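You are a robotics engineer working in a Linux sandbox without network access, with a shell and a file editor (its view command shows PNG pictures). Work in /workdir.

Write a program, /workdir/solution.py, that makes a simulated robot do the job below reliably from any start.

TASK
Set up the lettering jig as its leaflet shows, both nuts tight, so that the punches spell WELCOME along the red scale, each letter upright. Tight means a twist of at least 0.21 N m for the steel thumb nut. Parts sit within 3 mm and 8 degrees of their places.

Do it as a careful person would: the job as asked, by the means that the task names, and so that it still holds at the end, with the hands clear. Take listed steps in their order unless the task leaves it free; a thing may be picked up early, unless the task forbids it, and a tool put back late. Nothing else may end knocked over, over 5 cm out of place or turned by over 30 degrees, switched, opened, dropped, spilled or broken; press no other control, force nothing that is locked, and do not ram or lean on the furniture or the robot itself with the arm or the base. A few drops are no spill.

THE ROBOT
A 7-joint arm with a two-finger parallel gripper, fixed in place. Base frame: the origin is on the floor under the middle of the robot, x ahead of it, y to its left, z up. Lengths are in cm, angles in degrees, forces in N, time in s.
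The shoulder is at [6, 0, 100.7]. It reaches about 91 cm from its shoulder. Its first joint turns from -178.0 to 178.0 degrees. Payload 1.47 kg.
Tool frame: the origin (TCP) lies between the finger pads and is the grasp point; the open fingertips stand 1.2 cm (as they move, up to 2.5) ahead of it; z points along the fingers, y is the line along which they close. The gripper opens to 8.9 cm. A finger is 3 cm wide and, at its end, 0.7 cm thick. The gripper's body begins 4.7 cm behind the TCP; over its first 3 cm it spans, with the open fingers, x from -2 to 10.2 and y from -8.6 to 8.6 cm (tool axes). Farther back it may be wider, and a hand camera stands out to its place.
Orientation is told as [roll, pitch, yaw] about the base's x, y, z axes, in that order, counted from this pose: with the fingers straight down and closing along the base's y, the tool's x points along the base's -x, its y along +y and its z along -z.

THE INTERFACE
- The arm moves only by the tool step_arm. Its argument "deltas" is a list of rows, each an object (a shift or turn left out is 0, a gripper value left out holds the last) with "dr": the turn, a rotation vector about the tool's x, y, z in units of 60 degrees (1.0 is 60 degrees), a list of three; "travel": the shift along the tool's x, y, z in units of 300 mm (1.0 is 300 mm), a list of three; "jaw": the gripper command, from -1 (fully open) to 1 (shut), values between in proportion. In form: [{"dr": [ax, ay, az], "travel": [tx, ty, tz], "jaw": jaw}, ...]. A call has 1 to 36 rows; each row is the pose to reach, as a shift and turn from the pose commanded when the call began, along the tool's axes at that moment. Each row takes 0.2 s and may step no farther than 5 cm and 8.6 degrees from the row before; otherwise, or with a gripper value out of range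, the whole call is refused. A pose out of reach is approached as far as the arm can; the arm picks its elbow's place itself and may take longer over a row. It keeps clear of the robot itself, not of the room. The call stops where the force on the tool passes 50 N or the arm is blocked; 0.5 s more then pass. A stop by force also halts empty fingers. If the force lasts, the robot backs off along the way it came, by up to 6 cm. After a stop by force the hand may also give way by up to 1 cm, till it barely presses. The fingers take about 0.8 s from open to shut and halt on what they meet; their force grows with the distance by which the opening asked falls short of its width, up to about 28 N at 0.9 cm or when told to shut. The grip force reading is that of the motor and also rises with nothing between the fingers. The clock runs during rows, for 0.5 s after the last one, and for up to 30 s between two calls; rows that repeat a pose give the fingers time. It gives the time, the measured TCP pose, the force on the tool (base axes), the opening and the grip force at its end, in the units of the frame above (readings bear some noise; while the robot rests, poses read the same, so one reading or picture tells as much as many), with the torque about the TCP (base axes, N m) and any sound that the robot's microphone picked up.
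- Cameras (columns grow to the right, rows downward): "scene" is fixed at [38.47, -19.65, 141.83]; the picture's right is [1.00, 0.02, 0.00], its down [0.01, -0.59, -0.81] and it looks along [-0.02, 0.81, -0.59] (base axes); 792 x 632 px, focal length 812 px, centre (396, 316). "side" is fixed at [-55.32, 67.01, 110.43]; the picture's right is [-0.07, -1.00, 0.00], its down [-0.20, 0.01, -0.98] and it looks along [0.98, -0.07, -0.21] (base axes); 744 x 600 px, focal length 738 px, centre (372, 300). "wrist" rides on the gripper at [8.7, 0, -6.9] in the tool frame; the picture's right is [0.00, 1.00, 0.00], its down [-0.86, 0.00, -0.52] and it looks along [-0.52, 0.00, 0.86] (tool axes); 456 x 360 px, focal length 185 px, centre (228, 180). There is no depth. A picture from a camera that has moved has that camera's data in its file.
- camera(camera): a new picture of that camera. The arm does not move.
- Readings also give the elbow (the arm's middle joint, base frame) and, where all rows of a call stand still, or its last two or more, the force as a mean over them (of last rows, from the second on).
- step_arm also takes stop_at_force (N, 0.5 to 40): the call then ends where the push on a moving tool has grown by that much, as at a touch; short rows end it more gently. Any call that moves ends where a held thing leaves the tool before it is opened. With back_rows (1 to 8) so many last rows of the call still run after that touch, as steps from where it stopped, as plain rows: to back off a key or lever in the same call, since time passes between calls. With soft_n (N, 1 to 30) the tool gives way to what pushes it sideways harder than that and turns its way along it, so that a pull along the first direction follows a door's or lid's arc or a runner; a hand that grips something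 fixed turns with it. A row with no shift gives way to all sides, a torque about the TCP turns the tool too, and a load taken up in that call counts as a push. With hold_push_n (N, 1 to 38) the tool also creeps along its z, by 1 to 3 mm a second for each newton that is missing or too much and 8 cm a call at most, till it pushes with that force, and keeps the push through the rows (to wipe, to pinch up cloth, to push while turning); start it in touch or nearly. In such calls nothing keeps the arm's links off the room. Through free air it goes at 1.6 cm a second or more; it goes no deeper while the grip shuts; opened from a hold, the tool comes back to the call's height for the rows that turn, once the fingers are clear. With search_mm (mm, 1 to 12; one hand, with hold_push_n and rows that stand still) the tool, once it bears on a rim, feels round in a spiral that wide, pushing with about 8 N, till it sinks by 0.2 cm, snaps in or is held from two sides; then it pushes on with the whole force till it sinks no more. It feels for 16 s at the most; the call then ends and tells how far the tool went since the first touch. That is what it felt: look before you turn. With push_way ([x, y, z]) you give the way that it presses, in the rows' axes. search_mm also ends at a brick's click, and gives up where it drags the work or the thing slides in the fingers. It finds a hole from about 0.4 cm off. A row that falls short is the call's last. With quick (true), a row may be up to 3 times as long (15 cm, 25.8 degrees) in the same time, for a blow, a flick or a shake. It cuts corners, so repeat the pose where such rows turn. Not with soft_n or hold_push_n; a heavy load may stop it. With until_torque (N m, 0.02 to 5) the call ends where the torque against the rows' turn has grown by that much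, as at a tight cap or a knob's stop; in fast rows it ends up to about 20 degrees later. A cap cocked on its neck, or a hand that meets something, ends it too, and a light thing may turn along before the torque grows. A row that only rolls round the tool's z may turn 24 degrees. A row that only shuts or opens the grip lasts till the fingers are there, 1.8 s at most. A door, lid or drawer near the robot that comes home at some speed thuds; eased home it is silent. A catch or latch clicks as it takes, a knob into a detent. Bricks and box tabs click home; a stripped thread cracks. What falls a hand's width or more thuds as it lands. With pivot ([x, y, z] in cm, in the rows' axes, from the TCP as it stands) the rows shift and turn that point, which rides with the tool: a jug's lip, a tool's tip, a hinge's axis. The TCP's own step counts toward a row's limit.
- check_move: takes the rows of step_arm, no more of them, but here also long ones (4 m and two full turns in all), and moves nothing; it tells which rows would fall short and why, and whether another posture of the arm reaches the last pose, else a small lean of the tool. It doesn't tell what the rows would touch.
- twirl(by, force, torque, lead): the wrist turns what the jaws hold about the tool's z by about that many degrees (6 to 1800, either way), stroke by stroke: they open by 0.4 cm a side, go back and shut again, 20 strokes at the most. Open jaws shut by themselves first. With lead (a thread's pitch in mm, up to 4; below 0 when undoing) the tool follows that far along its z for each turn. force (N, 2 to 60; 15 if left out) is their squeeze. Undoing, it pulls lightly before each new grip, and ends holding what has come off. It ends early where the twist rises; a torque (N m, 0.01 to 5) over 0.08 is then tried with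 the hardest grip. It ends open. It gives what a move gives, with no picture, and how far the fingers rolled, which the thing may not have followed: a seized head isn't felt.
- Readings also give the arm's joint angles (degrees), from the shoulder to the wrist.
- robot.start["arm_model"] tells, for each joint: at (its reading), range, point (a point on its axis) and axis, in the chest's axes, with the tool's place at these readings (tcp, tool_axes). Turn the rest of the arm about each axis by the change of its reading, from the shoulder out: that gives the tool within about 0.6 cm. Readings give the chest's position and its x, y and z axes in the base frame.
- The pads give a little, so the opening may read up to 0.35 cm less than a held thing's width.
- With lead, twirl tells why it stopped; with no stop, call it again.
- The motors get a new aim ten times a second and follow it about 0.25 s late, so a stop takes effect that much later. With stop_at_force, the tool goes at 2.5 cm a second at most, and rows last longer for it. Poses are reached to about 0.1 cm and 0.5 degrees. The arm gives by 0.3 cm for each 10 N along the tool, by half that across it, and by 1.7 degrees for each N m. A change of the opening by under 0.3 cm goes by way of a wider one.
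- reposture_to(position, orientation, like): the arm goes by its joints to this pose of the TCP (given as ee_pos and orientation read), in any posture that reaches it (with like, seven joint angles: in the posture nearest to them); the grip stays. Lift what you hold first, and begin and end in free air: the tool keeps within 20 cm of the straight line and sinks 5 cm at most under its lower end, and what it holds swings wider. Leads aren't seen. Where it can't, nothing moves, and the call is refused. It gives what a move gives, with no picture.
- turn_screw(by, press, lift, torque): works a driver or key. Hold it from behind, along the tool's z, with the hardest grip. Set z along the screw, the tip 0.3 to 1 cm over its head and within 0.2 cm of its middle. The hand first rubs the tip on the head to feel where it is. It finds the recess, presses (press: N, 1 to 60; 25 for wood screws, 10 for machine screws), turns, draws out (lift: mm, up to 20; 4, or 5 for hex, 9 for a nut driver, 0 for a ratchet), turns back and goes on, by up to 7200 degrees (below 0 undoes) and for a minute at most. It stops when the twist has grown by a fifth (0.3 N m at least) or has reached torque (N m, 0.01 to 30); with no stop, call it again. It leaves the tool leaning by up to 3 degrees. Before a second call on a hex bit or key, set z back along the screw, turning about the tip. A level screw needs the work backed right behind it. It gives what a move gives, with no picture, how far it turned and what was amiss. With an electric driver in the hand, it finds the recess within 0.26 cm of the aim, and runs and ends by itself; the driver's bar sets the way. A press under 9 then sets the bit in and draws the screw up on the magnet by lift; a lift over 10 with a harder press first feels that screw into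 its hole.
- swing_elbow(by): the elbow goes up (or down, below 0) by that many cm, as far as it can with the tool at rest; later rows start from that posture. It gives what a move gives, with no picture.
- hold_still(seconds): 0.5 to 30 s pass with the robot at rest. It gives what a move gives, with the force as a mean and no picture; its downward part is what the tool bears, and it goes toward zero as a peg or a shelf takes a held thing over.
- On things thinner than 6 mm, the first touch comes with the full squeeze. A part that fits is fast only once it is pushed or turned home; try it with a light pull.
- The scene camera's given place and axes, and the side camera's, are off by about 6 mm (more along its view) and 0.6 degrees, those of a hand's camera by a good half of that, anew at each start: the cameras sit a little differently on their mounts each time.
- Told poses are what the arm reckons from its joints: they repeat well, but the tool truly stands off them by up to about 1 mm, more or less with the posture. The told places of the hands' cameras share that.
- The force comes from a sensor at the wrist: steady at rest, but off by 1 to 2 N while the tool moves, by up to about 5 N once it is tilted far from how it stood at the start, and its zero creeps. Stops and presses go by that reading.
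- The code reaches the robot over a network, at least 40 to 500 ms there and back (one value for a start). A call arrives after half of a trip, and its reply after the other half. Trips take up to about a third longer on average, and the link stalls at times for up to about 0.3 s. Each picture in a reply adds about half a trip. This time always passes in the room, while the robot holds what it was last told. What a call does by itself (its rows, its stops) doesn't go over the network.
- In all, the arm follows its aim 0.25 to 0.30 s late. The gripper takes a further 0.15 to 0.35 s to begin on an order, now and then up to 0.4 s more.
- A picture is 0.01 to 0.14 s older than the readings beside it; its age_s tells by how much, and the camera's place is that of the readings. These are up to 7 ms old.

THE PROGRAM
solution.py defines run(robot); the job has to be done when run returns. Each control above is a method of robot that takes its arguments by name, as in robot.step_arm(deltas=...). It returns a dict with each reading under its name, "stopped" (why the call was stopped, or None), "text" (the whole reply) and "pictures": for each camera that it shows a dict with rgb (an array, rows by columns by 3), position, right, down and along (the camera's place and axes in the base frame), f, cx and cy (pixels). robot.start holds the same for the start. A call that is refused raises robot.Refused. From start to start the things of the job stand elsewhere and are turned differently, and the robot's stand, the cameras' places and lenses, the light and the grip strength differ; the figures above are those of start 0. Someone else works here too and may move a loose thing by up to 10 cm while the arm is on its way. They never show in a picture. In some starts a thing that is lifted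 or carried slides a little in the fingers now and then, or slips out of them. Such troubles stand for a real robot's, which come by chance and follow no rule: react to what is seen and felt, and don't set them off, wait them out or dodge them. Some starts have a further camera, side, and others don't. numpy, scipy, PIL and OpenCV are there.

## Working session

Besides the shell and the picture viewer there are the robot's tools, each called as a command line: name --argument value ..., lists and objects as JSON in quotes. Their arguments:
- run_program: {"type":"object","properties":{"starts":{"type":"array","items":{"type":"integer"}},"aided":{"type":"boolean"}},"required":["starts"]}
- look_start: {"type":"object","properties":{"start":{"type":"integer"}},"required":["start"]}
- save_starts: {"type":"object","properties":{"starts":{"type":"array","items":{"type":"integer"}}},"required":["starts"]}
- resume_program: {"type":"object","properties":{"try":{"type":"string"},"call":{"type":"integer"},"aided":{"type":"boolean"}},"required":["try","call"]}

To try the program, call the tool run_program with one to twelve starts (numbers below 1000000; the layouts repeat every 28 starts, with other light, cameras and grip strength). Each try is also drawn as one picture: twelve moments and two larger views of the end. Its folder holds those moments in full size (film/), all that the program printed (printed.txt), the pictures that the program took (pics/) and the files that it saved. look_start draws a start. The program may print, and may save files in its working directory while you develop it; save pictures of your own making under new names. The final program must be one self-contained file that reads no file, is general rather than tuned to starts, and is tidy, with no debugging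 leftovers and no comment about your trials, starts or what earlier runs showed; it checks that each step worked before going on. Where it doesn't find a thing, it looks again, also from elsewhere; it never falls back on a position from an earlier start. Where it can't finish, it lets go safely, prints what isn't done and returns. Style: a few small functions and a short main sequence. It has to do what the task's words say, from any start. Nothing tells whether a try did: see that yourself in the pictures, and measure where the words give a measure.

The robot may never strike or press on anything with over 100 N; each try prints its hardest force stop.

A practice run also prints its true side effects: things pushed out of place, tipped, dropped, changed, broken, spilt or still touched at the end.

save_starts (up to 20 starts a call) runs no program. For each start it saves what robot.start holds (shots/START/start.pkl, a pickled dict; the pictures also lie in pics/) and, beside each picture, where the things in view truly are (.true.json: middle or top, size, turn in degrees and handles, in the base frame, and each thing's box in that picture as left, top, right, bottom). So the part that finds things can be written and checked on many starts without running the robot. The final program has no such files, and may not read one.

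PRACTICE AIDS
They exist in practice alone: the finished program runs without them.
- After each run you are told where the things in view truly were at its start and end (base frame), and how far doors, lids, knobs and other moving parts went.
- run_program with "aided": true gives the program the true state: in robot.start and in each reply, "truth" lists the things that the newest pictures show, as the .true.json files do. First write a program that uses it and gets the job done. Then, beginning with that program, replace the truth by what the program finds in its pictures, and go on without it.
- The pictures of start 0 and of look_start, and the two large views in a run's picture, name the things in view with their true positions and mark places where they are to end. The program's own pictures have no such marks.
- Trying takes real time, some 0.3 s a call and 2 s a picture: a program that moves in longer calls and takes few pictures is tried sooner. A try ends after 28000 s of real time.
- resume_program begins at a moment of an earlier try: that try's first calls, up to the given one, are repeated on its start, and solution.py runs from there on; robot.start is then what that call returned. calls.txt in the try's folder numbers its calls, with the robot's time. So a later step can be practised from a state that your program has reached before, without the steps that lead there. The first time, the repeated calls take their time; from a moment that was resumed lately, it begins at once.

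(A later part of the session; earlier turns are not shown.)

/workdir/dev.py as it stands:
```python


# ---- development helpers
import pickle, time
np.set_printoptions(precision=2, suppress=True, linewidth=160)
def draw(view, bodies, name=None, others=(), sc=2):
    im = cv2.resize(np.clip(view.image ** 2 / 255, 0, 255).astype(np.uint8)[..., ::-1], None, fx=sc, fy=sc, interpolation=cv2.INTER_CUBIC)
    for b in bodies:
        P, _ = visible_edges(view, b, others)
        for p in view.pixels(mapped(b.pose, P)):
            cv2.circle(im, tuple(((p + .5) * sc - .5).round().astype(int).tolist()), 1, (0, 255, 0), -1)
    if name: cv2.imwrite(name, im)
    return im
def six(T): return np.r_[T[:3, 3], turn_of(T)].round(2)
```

```bash
cd /workdir && wc -l src/*.py dev.py body.py && cat src/1_geometry.py src/2_arm.py
```

```text
  364 src/1_geometry.py
   86 src/2_arm.py
  128 src/3_fit.py
  117 src/4_find.py
  130 src/5_plan.py
  279 src/6_place.py
  256 src/7_job.py
   14 dev.py
   86 body.py
 1460 total
"""Sets up the lettering jig: plate, spacers, guide bar, thumb nuts, then the punches of WELCOME.

Lengths are in cm, angles in degrees, forces in N. A pose is a 4 x 4 matrix in the base frame.
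Every part is found by fitting its edges to pictures of the wrist camera, is measured again in
the fingers, and is set down under force watch.
"""
import collections
import functools
import itertools

import cv2
import numpy as np
from scipy.spatial.transform import Rotation

inv, norm = np.linalg.inv, np.linalg.norm
UP = np.array([0.0, 0.0, 1.0])


class Trouble(Exception):
    """A step did not work out."""


# ---------------------------------------------------------------- poses

def make_pose(axes=np.eye(3), place=(0, 0, 0)):
    pose = np.eye(4)
    pose[:3, :3], pose[:3, 3] = axes, place
    return pose


def shift(x=0.0, y=0.0, z=0.0):
    return make_pose(place=(x, y, z))


def turn(x=0.0, y=0.0, z=0.0):
    """The turn by a rotation vector."""
    return make_pose(Rotation.from_rotvec([x, y, z], degrees=True).as_matrix())


def turn_of(pose):
    return Rotation.from_matrix(pose[:3, :3]).as_rotvec(degrees=True)


def mapped(pose, points):
    return np.asarray(points) @ pose[:3, :3].T + pose[:3, 3]


def wrapped(angle):
    return (angle + 180) % 360 - 180


def bearing(vector):
    return np.degrees(np.arctan2(vector[1], vector[0]))


def heading(pose):
    return bearing(pose[:3, 0])


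def tilt(pose):
    return np.degrees(np.arccos(np.clip(pose[2, 2], -1, 1)))


def level_pose(place, yaw):
    return shift(*place) @ turn(z=yaw)


def level_grid(half_x, half_y, step):
    xs, ys = (step * np.arange(-round(h / step), round(h / step) + 1) for h in (half_x, half_y))
    return np.stack([*np.meshgrid(xs, ys), np.zeros((len(ys), len(xs)))], axis=-1)


def blend(start, end, share):
    """The pose that lies this share of the way from start to end."""
    step = inv(start) @ end
    return start @ shift(*share * step[:3, 3]) @ turn(*share * turn_of(step))


# ---------------------------------------------------------------- shapes
# An edge sample is a point, its tangent and the normals of its two faces, scaled by their widths.
# A solid is a middle, three half sizes and a flag that makes it a cylinder about z.

def line(start, end, face_a, face_b, spacing=0.6):
    start, end = np.array(start, float), np.array(end, float)
    length = norm(end - start)
    shares = np.linspace(0, 1, max(2, round(length / spacing)) + 2)[1:-1]
    return [[*(start + s * (end - start)), *(end - start) / length, *face_a, *face_b] for s in shares]


def rectangle(x, y, z, half_x, half_y, face=UP, side=0.0):
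    """The outline of a level face, with side faces of that height, or of a marking on it."""
    edges = []
    for sign in (-1, 1):
        faces = [(0, sign * side, 0), (sign * side, 0, 0)] if side else [9 * face] * 2
        edges += line((x - half_x, y + sign * half_y, z), (x + half_x, y + sign * half_y, z), 9 * face, faces[0])
        edges += line((x + sign * half_x, y - half_y, z), (x + sign * half_x, y + half_y, z), 9 * face, faces[1])
    return edges


def circle(x, y, z, radius, face=UP, side=0.0, count=16):
    edges = []
    for angle in np.linspace(0, 2 * np.pi, count, endpoint=False):
        out = np.array([np.cos(angle), np.sin(angle), 0])
        edges.append([*(radius * out + (x, y, z)), *np.cross(UP, out), *9 * face, *(side * out if side else 9 * face)])
    return edges


def block(x, y, z, half_x, half_y, half_z):
    return (rectangle(x, y, z + half_z, half_x, half_y, UP, 2 * half_z)
            + rectangle(x, y, z - half_z, half_x, half_y, -UP, 2 * half_z))


def ring(radius, rims, bore, half_z, side):
    """The edges of a ring with rims at two heights; with next to no side, only those count that make its outline."""
    return [edge for s, z in zip((-1, 1), rims) for edge in circle(0, 0, z, radius, s * UP, side, 28)
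            + circle(0, 0, s * half_z, bore, s * UP, count=20)]


def surface(solids):
    """Points on the faces of the solids."""
    points = []
    for *middle, half_x, half_y, half_z, is_round in solids:
        half = np.array([half_x, half_y, half_z])
        axes = [np.linspace(-h, h, int(2 * h / max(0.6, half.min() / 2)) + 2) for h in half]
        grid = np.stack(np.meshgrid(*axes), axis=-1).reshape(-1, 3)
        grid = grid[(np.abs(grid) == half).any(1)]
        if is_round:
            grid[:, :2] /= np.maximum(norm(grid[:, :2], axis=1, keepdims=True) / half_x, 1)
        points.append(grid + middle)
    return np.vstack(points)


def coloured(hue, strength, tolerance=14):
    """A cue: how much each pixel of a view has this hue."""
    return lambda view: (np.exp(-(wrapped(view.hue - hue) / tolerance) ** 2)
                         * np.minimum(view.strength / strength, 1) ** 2)


def blackness(view):
    return np.clip(4 - 5 * view.brightness, 0, 1) * np.exp(-(view.strength / 0.12) ** 2)


def bores(view):
    """A cue: small dark spots on grey ground."""
    disc = cv2.getStructuringElement(cv2.MORPH_ELLIPSE, (17, 17))
    ground = cv2.morphologyEx(view.brightness, cv2.MORPH_CLOSE, disc)
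    colour = cv2.morphologyEx(view.strength, cv2.MORPH_OPEN, disc)
    return np.clip(3.5 * (1 - view.brightness / ground), 0, 1) * np.exp(-(colour / 0.09) ** 2)


class Shape:
    """A kind of thing. Its mark is a patch (middle and half sizes) that stands out in its cue, at one of the
    heights over the bench; its stances are the ways in which it may lie, its turns those that leave it alike."""

    def __init__(self, name, solids, edges=(), cue=None, mark=None, heights=(), stances=(), letter=None, flips=(0, 180)):
        self.name, self.cue, self.mark, self.heights, self.stances = name, cue, mark, heights, stances
        self.solids = np.array([[*solid, 0][:7] for solid in solids], float)
        self.edges, self.points = np.array(edges, float), surface(self.solids)
        self.half, self.round, self.letter = self.solids[0, 3:6], bool(self.solids[0, 6]), letter
        self.turns = [np.eye(4)] if letter else [turn(x=flip) @ turn(z=spin) for flip in flips
                                                 for spin in range(0, 360, 15 if self.round else 180)]

    def edges_from(self, eye):
        """The edge samples, with the outline that a round part shows to this eye."""
        if not self.round:
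            return self.edges
        toward = eye * (1, 1, 0) / (norm(eye[:2]) + 1e-9)
        outline = [self.edges]
        for sign in (-1, 1) if norm(eye[:2]) > 0.3 * norm(eye) else ():
            out = self.half[0] * (sign * np.cross(UP, toward) + toward * self.half[0] / norm(eye[:2]))
            outline.append(line(out - self.half[2] * UP, out + self.half[2] * UP, 9 * toward, 9 * toward, 0.3))
        return np.vstack(outline)

    def mark_from(self, eye):
        """Points on the mark; a punch bears it on its sides, which an eye over its head can't see."""
        patch = level_grid(1, 1, 0.25).reshape(-1, 3) * 0.6 * (*self.mark[3:], 0)
        if self.letter:
            side = turn(z=bearing(eye)) @ shift(x=self.half[0]) @ turn(y=90)
            patch = mapped(side, patch if norm(eye[:2]) > 0.3 * norm(eye) else patch[:0])
        return patch + self.mark[:3]


class Body:
    """A thing in the room; its origin is the middle of its first solid."""

    def __init__(self, shape, pose):
        self.shape, self.pose = shape, pose

    @property
    def place(self):
        return self.pose[:3, 3]


def punch_shape(letter, *band):
    edges = block(0, 0, 0, 0.6, 0.6, 3.6)
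    for side in range(4):
        x, y = mapped(turn(z=90 * side), 0.6 * np.eye(3)[:2])
        edges += line(x + y - 3.6 * UP, x + y + 3.6 * UP, 2 * x, 2 * y, 0.35)
        edges += line(x - y + 0.4 * UP, x + y + 0.4 * UP, 9 * x, 9 * x, 0.3)
        edges += line(x - y + 3.6 * UP, x + y + 3.6 * UP, 9 * UP, 9 * x, 0.2)
    return Shape(f"punch {letter}", [(0, 0, 0, 0.6, 0.6, 3.6)], edges, coloured(*band),
                 (0, 0, 1.9, 1.4, 0.5), (0.7, 1.6, 2.6, 5.5, 6.5, 8, 10.5, 12),
                 [turn(y=90), turn(y=-90), turn(z=0), turn(z=30), turn(z=60)], letter)


STUDS = (-9.4, 9.4)
SLOTS = 2.0 * np.arange(-3, 4)
RACK_SLOTS = 4.4 * np.arange(-4, 5)
RACK_LINE = 7.0
EITHER_WAY = [turn(z=0), turn(z=180)]
ANY_TILT = ([turn(z=0)] + [turn(z=way + lean) @ turn(x=lean) for way in range(0, 360, 60) for lean in (20, 45)]
            + [turn(z=way) @ turn(x=90) for way in range(0, 180, 45)])

ANVIL = Shape("anvil", [(0, 0, 0, 11.3, 3.95, 0.9)] + [(x, 0, 3.35, 0.4, 0.4, 2.45, 1) for x in STUDS],
              block(0, 0, 0, 11.29, 3.94, 0.9) + rectangle(0, -3.12, 0.9, 7.22, 0.79),
              coloured(6, 0.3, 20), (0, -3.12, 0.9, 7.2, 0.75), range(-6, 11, 2), EITHER_WAY)
BOARD = Shape("punch board",
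              [(0, 0, 0, 21, 9.5, 0.4), (0, RACK_LINE, 1.5, 19.5, 1.8, 1.1)]
              + [(x, -3.4, 0.9, 0.4, 5.5, 0.5) for x in (-14, -2)]
              + [(x, 0, 0.9, 0.3, 0.3, 0.5, 1) for x in (13.5, 18.5)],
              block(0, 0, 0, 21, 9.5, 0.4) + rectangle(0, RACK_LINE, 2.6, 19.5, 1.8, UP, 2.2),
              coloured(56, 0.2, 25), (0, 0, 0.4, 21, 9.5), (0.8,), EITHER_WAY)
PLATE = Shape("door plate", [(0, 0, 0, 10.8, 1.8, 0.15)],
              block(0, 0, 0, 10.8, 1.8, 0.15) + [e for x in STUDS for e in circle(x, 0, 0.15, 0.46)],
              coloured(76, 0.3), (0, 0, 0.15, 10.8, 1.8), (0.3, 1.2, 2.1, 3.5), [turn(x=x) for x in (0, -15, 15)])
BAR = Shape("guide bar", [(0, 0, 0, 10.8, 1.6, 0.8)],
            block(0, 0, 0, 10.8, 1.6, 0.8) + [e for x in SLOTS for e in rectangle(x, 0, 0.8, 0.63, 0.63)]
            + [e for x in STUDS for e in rectangle(x, 0, 0.8, 0.455, 0.455)],
            coloured(213, 0.15, 25), (0, 0, 0, 10.8, 1.6), (0.8, 1.7, 2.6, 4), [turn(x=x) for x in (0, -20, 20)])
SPACER = Shape("spacer", [(0, 0, 0, 1.1, 1.1, 0.7, 1)], ring(1.06, (-0.64, 0.64), 0.44, 0.7, 1.4),
               blackness, (0, 0, 0, 1.0, 1.0), (0.8, 1.6, 2.6, 3.7), ANY_TILT)
NUT = Shape("thumb nut", [(0, 0, 0, 1.35, 1.35, 0.6, 1)], ring(1.37, (-0.26, 0.6), 0.38, 0.6, 0.01),
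            bores, (0, 0, 0.6, 0.3, 0.3), (1.2, 1.5, 1.8, 2.1, 2.4, 3.1, 3.5, 4.4, 6.3), ANY_TILT, flips=(0,))
PUNCHES = {letter: punch_shape(letter, *band) for letter, band in
           dict(C=(139, 0.3), E=(15, 0.45), L=(81, 0.55), M=(-53, 0.3), O=(59, 0.55), W=(-111, 0.22, 24)).items()}
RINGS = [SPACER, NUT]
ANVIL_BED = Shape("anvil without its studs", ANVIL.solids[:1])
SPARE_PUNCH = Shape("spare punch", [(0, 0, 0, 0.6, 0.6, 3.6)])
BENCH = Shape("bench", [(0, 0, -20, 150, 150, 20)])
LEDGE = Shape("leaflet's foot", [(-0.5, 13.5, 0.4, 21.5, 6.1, 0.5)])
LEAFLET = Shape("leaflet", [(-0.5, 2.5, 2, 22, 2.5, 3), (-0.5, 2.5, 18, 22, 3.2, 13)])
LEAFLET_SEAT = shift(0, 9.5, 0) @ turn(x=-26.8)

# The parts in the leaflet's order, at their seats in the anvil's frame; the nuts start at the top of the thread.
STACK = [Body(PLATE, shift(z=1.05)), *(Body(SPACER, shift(u, 0, 1.9)) for u in STUDS), Body(BAR, shift(z=3.4))]
NUTS = [Body(NUT, shift(u, 0, 5.6)) for u in STUDS]
WORD = [Body(PUNCHES[letter], shift(u, 0, 4.8)) for letter, u in zip("WELCOME", SLOTS)]
PARTS = STACK + NUTS + WORD
NUT_HOME = 4.8


def crossing(points, way, pose, solids, margin=0.0):
    """Where lines through the points enter and leave the solids, taken as boxes; in multiples of their way."""
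    start = mapped(inv(pose), points).T[:, None] - solids.T[:3, :, None]
    way = np.atleast_2d(way @ pose[:3, :3]).T[:, None] + 1e-9
    middle, spread = -start / way, (solids.T[3:6, :, None] + margin) / np.abs(way)
    return (middle - spread).max(0), (middle + spread).min(0)


def hidden(points, eye, pose, solids, margin=0.0):
    """Which points lie behind one of the solids."""
    enter, leave = crossing(points, eye - points, pose, solids, margin)
    return ((enter < leave) & (enter < 1) & (leave > 0.25 / norm(eye - points, axis=1))).any(0)


def apart(shape, pose, other):
    """How far the points of a shape lie on average from where they would in the other pose."""
    return norm(mapped(pose, shape.points) - mapped(other, shape.points), axis=1).mean()


def inside(point, body, margin):
    enter, leave = crossing(point[None], UP, body.pose, body.shape.solids, margin)
    return ((enter < 0) & (leave > 0)).any()


def sinkage(points, bodies, margin=0.0, way=UP):
    """How far each point has to go that way to be beyond all the bodies, grown by the margin."""
    depths = np.full(len(points), -99.0)
    for body in bodies:
        enter, leave = crossing(points, way, body.pose, body.shape.solids, margin)
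        depths = np.maximum(depths, np.where(enter < leave, leave, -99).max(0))
    return depths


# ---------------------------------------------------------------- the robot's build

SHOULDER = np.array([6.0, 0.0, 100.7])
FINGERS_DOWN = turn(y=180)
WIDEST = 8.88
OVERREACH = 0.07  # The stretched arm stands this much farther out than it reads.
LENS = shift(8.685, 0, -6.97) @ turn(y=-31.15) @ turn(z=90)


def tip_length(gap):
    """How far the fingertips stand ahead of the tool point."""
    return np.interp(gap, [0, 1.1, 2.2, 3.3, 4.4, 6.7, WIDEST], [2.45, 2.52, 2.53, 2.5, 2.4, 1.98, 1.24])


def hand_solids(gap):
    """Boxes round the fingers, their links, the gripper's body and the camera, in the tool frame."""
    tip = tip_length(gap)
    solids = [(0, 0, -6.5, 2.1, 3.8, 1.8, 0), (-1.5, 0, -16, 6, 5.3, 8, 0), (9, 0, -8.6, 1.9, 1.9, 2.3, 0)]
    for half_x, inner, outer, start, end in ((1.53, 0, 0.7, 0, 5.5), (1.0, 0.7, 1.35, 0.85, 5.5),
                                             (1.9, 0.25, 2.6, 3.7, 7), (1.9, 1, 4.15, 5, 10)):
        solids += [(0, side * (gap + inner + outer) / 2, tip - (start + end) / 2,
                    half_x, (outer - inner) / 2, (end - start) / 2, 0) for side in (-1, 1)]
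    return np.array(solids)


@functools.cache
def hand_points(gap):
    return surface(hand_solids(gap))


def spare_reach(tool):
    """By how much the arm could stretch further in this tool pose."""
    axis = tool[:3, 2]
    way = SHOULDER - tool[:3, 3] + 24.7 * axis
    along = way @ axis
    return 64.85 - np.hypot(along, norm(way - along * axis) - 7.6)


def radius(place):
    return norm((place - SHOULDER)[:2])


def wrist_turn(tool):
    """How far the camera's side of the hand is turned from pointing away from the robot."""
    return wrapped(hand_heading(tool) - bearing(tool[:3, 3] - SHOULDER))


def hand_heading(tool):
    return bearing(tool[:3, 1]) + 90


def hand_pose(place, yaw, lean=0.0):
    """Fingers down with the camera toward yaw; a lean swings the fingertips that way."""
    return level_pose(place, yaw) @ turn(x=180) @ turn(y=lean)


def wrist_bend(tool):
    """About the angle between forearm and fingers; where it passes zero, the wrist may flip over."""
    lean = np.degrees(np.arcsin(np.cos(np.radians(bearing(tool[:3, 2]) - bearing(tool[:3, 3] - SHOULDER)))
                                * norm(tool[:2, 2])))
    wrist = tool[:3, 3] - 24.7 * tool[:3, 2] - SHOULDER
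    return 55 - 0.95 * spare_reach(tool) - 1.15 * lean + 1.2 * bearing((norm(wrist[:2]), wrist[2]))


def within_reach(tool):
    return 0.8 < spare_reach(tool) < 40 and abs(wrist_turn(tool)) < 150


def tipped(tool, pivot, angle):
    """The tool pose swung about a point, so that the wrist comes nearer to the robot."""
    frame = level_pose(pivot, bearing(pivot - SHOULDER))
    return frame @ turn(y=-angle) @ inv(frame) @ tool


def viewpoint(target, distance, side=0.0, lean=0.0):
    """A tool pose in reach that shows the target clear of the fingers, with the camera turned to a side."""
    sight = mapped(LENS, distance * np.array([0, -0.26, 0.966]))
    tool = hand_pose(target, bearing(target - SHOULDER) + side, lean) @ shift(*-sight)
    poses = (tipped(tool, target, angle) for angle in sorted(range(-45, 46, 3), key=abs))
    return next((pose for pose in poses if within_reach(pose) and wrist_bend(pose) > 15), tool)


# ---------------------------------------------------------------- the arm

def as_rows(steps):
    return [{"travel": (step[:3, 3] / 30).tolist(), "dr": (turn_of(step) / 60).tolist()} for step in steps]


class Arm:
    """Moves the tool to poses and keeps the latest readings."""

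    def __init__(self, robot):
        self.robot = robot
        self.offset = np.zeros(3)
        self.lens_error, self.casts = np.eye(4), []
        self.read(robot.start)

    def read(self, reply, aim=None):
        """Takes in a reply; aim is the pose that the call has left commanded, where that is known."""
        axes = Rotation.from_euler("xyz", reply["orientation"], degrees=True).as_matrix()
        self.tool = make_pose(axes, reply["ee_pos"] + self.offset) @ FINGERS_DOWN
        self.gap, self.joints = reply["finger_gap"], reply["joint angles"]
        self.force, self.torque = np.array(reply["ft_force"]), np.array(reply["torque"])
        self.stopped, self.text = reply["stopped"], reply["text"]
        if aim is not None and (norm((aim - self.tool)[:3, 3]) > 0.9 or norm(turn_of(inv(aim) @ self.tool)) > 4):
            self.stopped = self.stopped or "it fell short of its aim"
        self.aim = self.tool if aim is None or self.stopped else blend(aim, self.tool, 0.4)
        if "left the tool" in (self.stopped or ""):
            raise Trouble("the part slipped out of the fingers")

    def look(self):
        """A picture of the wrist camera, whose told place also sharpens the tool's reading."""
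        view = View(self.robot.camera(camera="wrist")["pictures"]["wrist"], self)
        self.offset += 0.3 * (view.tool[:3, 3] - self.tool[:3, 3])
        self.tool = view.tool
        return view

    def follow(self, poses, gap=None, **options):
        """Runs through the poses, a row each."""
        for first in range(0, len(poses), 36):
            steps = [inv(self.aim) @ pose for pose in poses[first:first + 36]]
            rows = as_rows(steps)
            if gap is not None:
                rows[0]["jaw"] = float(np.clip(1 - 2 * gap / WIDEST, -1, 1))
            self.read(self.robot.step_arm(deltas=rows, **options), self.aim @ steps[-1])
            if self.stopped:
                return False
        return True

    def move(self, *targets, pace=4.0, gap=None, **options):
        """Goes straight from target to target; tells whether it got through without a stop."""
        poses = [self.aim]
        for target in targets:
            step = inv(poses[-1]) @ target
            count = int(max(norm(step[:3, 3]) / pace, norm(turn_of(step)) / 7.5)) + 1
            poses += [blend(poses[-1], target, k / count) for k in range(1, count + 1)]
        return self.follow(poses[1:], gap, **options)

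    def feel(self, *targets, force, pace=0.25):
        """Goes along the targets till it meets this force; tells whether it met any."""
        return not self.move(*targets, pace=pace, stop_at_force=force)

    def set_gap(self, gap):
        self.follow([self.aim] * 2, gap)

    def press(self, rows, **options):
        """Runs the rows while pressing down lightly."""
        way = (-UP @ self.aim[:3, :3]).tolist()
        self.read(self.robot.step_arm(deltas=rows, hold_push_n=6, push_way=way, **options))

    def search(self, millimetres):
        """Feels round for a hole."""
        self.press([{}] * 3, search_mm=millimetres)

    def wiggle(self):
        """Shakes down a part that binds, or that has found only one of its two studs."""
        phases = np.linspace(0, 2 * np.pi, 31)[1:]
        self.press(as_rows(shift(0.08 * np.sin(5 * a), 0.22 * np.sin(2 * a)) @ turn(z=0.6 * np.sin(3 * a)) for a in phases))

    def repose(self, tool):
        """Goes to a pose in free air with the elbow up and the wrist well inside its range."""
        way = tool[:3, 3] - SHOULDER
        like = [bearing(way), 25, 0, 85, 0, 70, -wrist_turn(tool)]
        angles = Rotation.from_matrix((tool @ inv(FINGERS_DOWN))[:3, :3]).as_euler("xyz", degrees=True)
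        self.read(self.robot.reposture_to(position=(tool[:3, 3] - self.offset).tolist(),
                                          orientation=angles.tolist(), like=[float(a) for a in like]))
```

```bash
cd /workdir && cat src/3_fit.py src/4_find.py
```

```text
# ---------------------------------------------------------------- fitting shapes to pictures

LEVEL = (1, 1, 0.02, 0.02, 0.02, 5)
UPRIGHT = (1, 1, 1, 0.02, 0.02, 5)
LOOSE = (1, 1, 1, 20, 20, 20)
NEARLY_FIXED = (0.1, 0.1, 0.1, 1, 1, 1)
LENS_PLAY = (0.4, 0.4, 0.6, 0.5, 0.5, 0.5)
WARM_GREY = (0.03, 0.06)


class View:
    """A picture of the wrist camera with the pose that it was taken from."""

    def __init__(self, picture, arm):
        self.told = make_pose(np.column_stack([picture[k] for k in ("right", "down", "along")]), picture["position"])
        self.told[:3, :3] = Rotation.from_matrix(self.told[:3, :3]).as_matrix()
        self.tool, self.hand, self.arm = self.told @ inv(LENS), hand_solids(arm.gap)[[0, *range(3, 11)]], arm
        self.focal, self.centre = picture["f"], np.array([picture["cx"], picture["cy"]]) - 0.5
        self.image = cv2.GaussianBlur(np.sqrt(picture["rgb"].astype(np.float32) * 255), (0, 0), 0.6)
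        chroma = -np.diff(np.log(self.image + 1))
        arm.casts.append(np.median(chroma, axis=(0, 1)))
        chroma += WARM_GREY - np.median(arm.casts, axis=0)
        self.hue, self.strength = bearing(chroma.transpose(2, 0, 1)), norm(chroma, axis=2)
        self.brightness = self.image.mean(2) / np.percentile(self.image.mean(2), 80)
        self.cues = {}

    @property
    def camera(self):
        return self.told @ self.arm.lens_error

    def pixels(self, points):
        local = mapped(inv(self.camera), points)
        return self.focal * local[..., :2] / np.maximum(local[..., 2:], 0.1) + self.centre

    def colours(self, pixels):
        return cv2.remap(self.image, pixels.astype(np.float32), None, cv2.INTER_CUBIC)

    def cue_at(self, shape, grid):
        if shape not in self.cues:
            self.cues[shape] = shape.cue(self).astype(np.float32)
        return cv2.remap(self.cues[shape], self.pixels(grid).astype(np.float32), None, cv2.INTER_LINEAR)

    def shows(self, points, others=()):
        """Which points lie in the picture and behind neither the hand nor one of the bodies."""
        eye = self.camera[:3, 3]
        seen = (np.abs(self.pixels(points) - self.centre) < self.centre - 4).all(1)
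        seen &= ~hidden(points, eye, self.tool, self.hand, 0.06)
        for body in others:
            seen &= ~hidden(points, eye, body.pose, body.shape.solids)
        return seen


def visible_edges(view, body, others):
    """The points and tangents, in the body's frame, of the edges that the view shows clearly."""
    eye = mapped(inv(body.pose), view.camera[:3, 3])
    edges = body.shape.edges_from(eye)
    rays = eye - edges[:, :3]
    widths = np.einsum("nfi,ni->nf", edges[:, 6:].reshape(-1, 2, 3), rays) * view.focal / (rays ** 2).sum(1)[:, None]
    edges = edges[(widths.max(1) > 0) & ((widths.min(1) <= 0) | (widths.min(1) > 3))]
    edges = edges[view.shows(mapped(body.pose, edges[:, :3]), [b for b in others if b is not body])]
    return edges[:, :3], edges[:, 3:6]


def match_edges(view, pose, points, tangents, radius):
    """For each edge sample: the picture's normal, where along it the nearest edge lies, and its strength."""
    at = view.pixels(mapped(pose, points))
    along = view.pixels(mapped(pose, points + 0.01 * tangents)) - at
    along /= norm(along, axis=1, keepdims=True) + 1e-9
    across = along[:, ::-1] * (-1, 1)
    steps = np.arange(-radius - 1, radius + 1.01, 0.5)
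    strips = [view.colours((at + k * along)[:, None] + steps[:, None] * across[:, None]) for k in (-1, 0, 1)]
    profile = sum(strips) / 3
    slope = norm(profile[:, 2:] - profile[:, :-2], axis=2) - 0.5 * norm(strips[2] - strips[0], axis=2)[:, 1:-1]
    left, middle, right = slope[:, :-2], slope[:, 1:-1], slope[:, 2:]
    peaks = np.maximum(middle, 0) * (middle > left) * (middle >= right)
    best = np.arange(len(at)), np.argmax(peaks * np.exp(-(steps[2:-2] / radius) ** 2), axis=1)
    fine = 0.25 * (left - right)[best] / np.minimum((left - 2 * middle + right)[best], -1e-6)
    return across, (across * at).sum(1) + steps[2:-2][best[1]] + np.clip(fine, -0.25, 0.25), peaks[best]


def edge_misfit(view, pose, points, across, found):
    """The misfit in pixels, and its slopes by a shift and turn of the body and of the camera."""
    relative = inv(view.camera) @ pose
    local = mapped(relative, points)
    flat = local[:, :2] / local[:, 2:]
    pull = view.focal / local[:, 2:] * np.column_stack([across, -(across * flat).sum(1)])
    on_body = pull @ relative[:3, :3]
    misfit = (across * (view.focal * flat + view.centre)).sum(1) - found
    return (misfit, np.hstack([on_body, np.radians(np.cross(points, on_body))]),
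            -np.hstack([pull, np.radians(np.cross(local, pull))]))


def fit(bodies, views, freedom, others=(), radii=(7, 5, 3, 2), lens=None):
    """Moves the bodies, and with lens also the camera's mount, till their edges lie on those in the views.

    freedom and lens tell how far each shift and turn is expected to be off. The result is, for each body,
    the share of its visible edges that the pictures confirm.
    """
    arm = views[0].arm
    starts = [body.pose for body in bodies] + [arm.lens_error]
    spread = np.concatenate([np.broadcast_to(freedom, (len(bodies), 6)).ravel(), lens or np.full(6, 1e-6)])
    change = np.zeros((len(starts), 6))
    for radius in radii:
        matches = []
        for (k, body), view in itertools.product(enumerate(bodies), views):
            points, tangents = visible_edges(view, body, others)
            if len(points):
                matches.append((k, view, points, *match_edges(view, body.pose, points, tangents, radius)))
        for _ in range(3):
            normal, gradient = np.diag(spread ** -2.0), change.ravel() / spread ** 2
            confirmed = np.zeros((len(bodies), 2))
            for k, view, points, across, found, strength in matches:
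                misfit, by_body, by_lens = edge_misfit(view, bodies[k].pose, points, across, found)
                slopes = np.zeros((len(points), len(spread)))
                slopes[:, 6 * k:6 * k + 6], slopes[:, -6:] = by_body, by_lens
                weight = np.clip(strength / 20 - 0.15, 0, 1) / (1 + (4 * misfit / radius) ** 2)
                normal += slopes.T @ (weight[:, None] * slopes)
                gradient += slopes.T @ (weight * misfit)
                confirmed[k] += (np.clip(strength / 6 - 0.4, 0, 1) * (np.abs(misfit) < 0.9)).sum(), len(points)
            change -= np.linalg.solve(normal, gradient).reshape(-1, 6)
            poses = [start @ shift(*c[:3]) @ turn(*c[3:]) for start, c in zip(starts, change)]
            for body, pose in zip(bodies, poses):
                body.pose = pose
            if lens:
                arm.lens_error = poses[-1]
    return confirmed[:, 0] / np.maximum(confirmed[:, 1], 25 * min(len(views), 3))


# ---------------------------------------------------------------- finding things

def stencil(half_x, half_y, yaw, step):
    """A filter that weighs a turned patch against the rim round it."""
    rim = np.clip(0.4 * half_y, 0.7, 2)
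    reach = np.hypot(half_x, half_y) + rim
    outside = (np.abs(mapped(turn(z=-yaw), level_grid(reach, reach, step))[..., :2]) - (half_x, half_y)).max(2)
    patch, border = outside <= 0, (outside > 0.3 * rim) & (outside <= rim)
    return patch / patch.sum() - border / border.sum()


def mean_cue(shape, views, grid, others):
    """What the views that show a grid of points say of the shape's cue there."""
    total, weights, coarse = 0, 0.3, grid[2::5, 2::5]
    nearest = min(view.camera[2, 3] for view in views) - grid[0, 0, 2]
    for view in views:
        weight = np.minimum(1, 1.3 * nearest / norm(coarse - view.camera[:3, 3], axis=2)) ** 3
        weight *= view.shows(coarse.reshape(-1, 3), others).reshape(weight.shape)
        weight = cv2.resize(weight, grid.shape[1::-1])
        total, weights = total + weight * view.cue_at(shape, grid), weights + weight
    return total / weights


def proposals(shape, views, area, others):
    """The likeliest level poses of the shape's mark; the area is a pose on the bench and two half sizes."""
    frame, *half = area
    step = np.clip(shape.mark[4] / 3, 0.15, 0.6)
    peaks = []
    for height in shape.heights:
        grid = mapped(frame @ shift(z=height), level_grid(*half, step))
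        plan = mean_cue(shape, views, grid, others)
        for yaw in [0] if shape.round else range(0, 180, 5 if shape.mark[3] > 3 else 20):
            response = cv2.filter2D(plan, -1, stencil(*shape.mark[3:], yaw, step))
            best = (response > max(0.08, 0.2 * response.max())) & (response == cv2.dilate(response, np.ones((9, 9))))
            peaks += [(score, yaw, place) for score, place in zip(response[best], grid[best])]
    poses, count = [], 20 if shape.round else 4
    for _, yaw, place in sorted(peaks, key=lambda peak: -peak[0]):
        if len(poses) < count and all(norm(place - pose[:3, 3]) > 2 for pose in poses):
            poses.append(level_pose(place, heading(frame) + yaw))
    return poses


def tint(body, views, others):
    """How well the body's mark shows its cue."""
    others, values = [other for other in others if other is not body], []
    for view in views:
        patch = mapped(body.pose, body.shape.mark_from(mapped(inv(body.pose), view.camera[:3, 3])))
        if len(patch):
            values.extend(view.cue_at(body.shape, patch[None])[0][view.shows(patch, others)])
    return sum(values) / max(len(values), 40)


@functools.cache
def label(letter):
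    """The look of a punch's head: the letter over a line."""
    glyph = np.zeros((200, 200), np.uint8)
    cv2.putText(glyph, letter, (30, 160), cv2.FONT_HERSHEY_SIMPLEX, 5, 255, 18)
    x, y, width, height = cv2.boundingRect(glyph)
    half = min(round(9 * width / height), 11)
    sample = np.ones((27, 25), np.float32)
    sample[3:21, 12 - half:13 + half] -= cv2.resize(glyph[y:y + height, x:x + width], (2 * half + 1, 18),
                                                    interpolation=cv2.INTER_AREA) / 255
    sample[24:26, 4:21] = 0
    return cv2.GaussianBlur(sample, (0, 0), 1.3)


def read_letter(punch, views, others):
    """How well the punch's head shows its letter, underlined and upright, for each quarter turn of its frame."""
    middle, scores = mapped(punch.pose, [(0, 0, 3.6)]), []
    for view in views:
        ray = view.camera[:3, 3] - middle[0]
        if ray @ punch.pose[:3, 2] > 0.5 * norm(ray) and view.shows(middle, [b for b in others if b is not punch])[0]:
            grid = mapped(punch.pose @ shift(z=3.6), level_grid(0.64, 0.64, 0.04)[::-1])
            head = view.colours(view.pixels(grid)).mean(2)
            scores.append([cv2.matchTemplate(np.rot90(head, -quarter).copy(), label(punch.shape.letter),
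                                             cv2.TM_CCOEFF_NORMED).max() for quarter in range(4)])
    return np.mean(scores, axis=0) if scores else np.zeros(4)


def rating(body, views, freedom, others, radii=(5, 3, 2)):
    """Fits the body, and tells how well the views bear out its edges, and its colour or its letter."""
    share = fit([body], views, freedom, others, radii)[0]
    legible = 5 * read_letter(body, views, others).max() - 2.5 if body.shape.letter else 0
    return share * min(1, max(legible, 2 * tint(body, views, others)))


def could_rest(body, others):
    """Whether the body neither sinks into the others nor floats over them; a punch may stand in a slot."""
    depths = sinkage(mapped(body.pose, body.shape.points), others)
    share = 50 if body.shape.letter and tilt(body.pose) < 30 else 90
    return not others or (np.percentile(depths, share) < 0.35 and depths.max() > -1.4)


def best_of(bodies, views, freedom, others):
    """Of several guesses at one thing, the rating and the body that the views bear out best."""
    place = bodies[0].place
    views = sorted(views, key=lambda view: norm(view.camera[:3, 3] - place) + 99 * (not view.shows(place[None])[0]))[:4]
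    near = [other for other in others if inside(place, other, 3 + 2 * bodies[0].shape.half.max())]
    bodies = sorted(bodies, key=lambda body: -rating(body, views, freedom, near, (6,)))[:4]
    return max(((rating(body, views, freedom, near) * could_rest(body, near), body) for body in bodies),
               key=lambda pair: pair[0])


def find(shapes, views, area, others=(), freedom=LOOSE, wanted=1):
    """The things of these shapes in the area that aren't among the others: ratings and bodies, the best first."""
    marks = [[(mark, shift(*shape.mark[:3])) for mark in proposals(shape, views, area, others)] for shape in shapes]
    found = []
    for mark, seat in filter(None, itertools.chain(*itertools.zip_longest(*marks))):
        if sum(score > 0.65 for score, _ in found) < wanted:
            guesses = [Body(shape, mark @ stance @ inv(seat)) for shape in shapes for stance in shape.stances]
            score, body = best_of(guesses, views, freedom, others)
            rivals = [pair for pair in found if inside(body.place, pair[1], 1)]
            if score > max([0.3, *(pair[0] for pair in rivals)]):
                found = [pair for pair in found if pair not in rivals] + [(score, body)]
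    return sorted(found, key=lambda pair: -pair[0])
```

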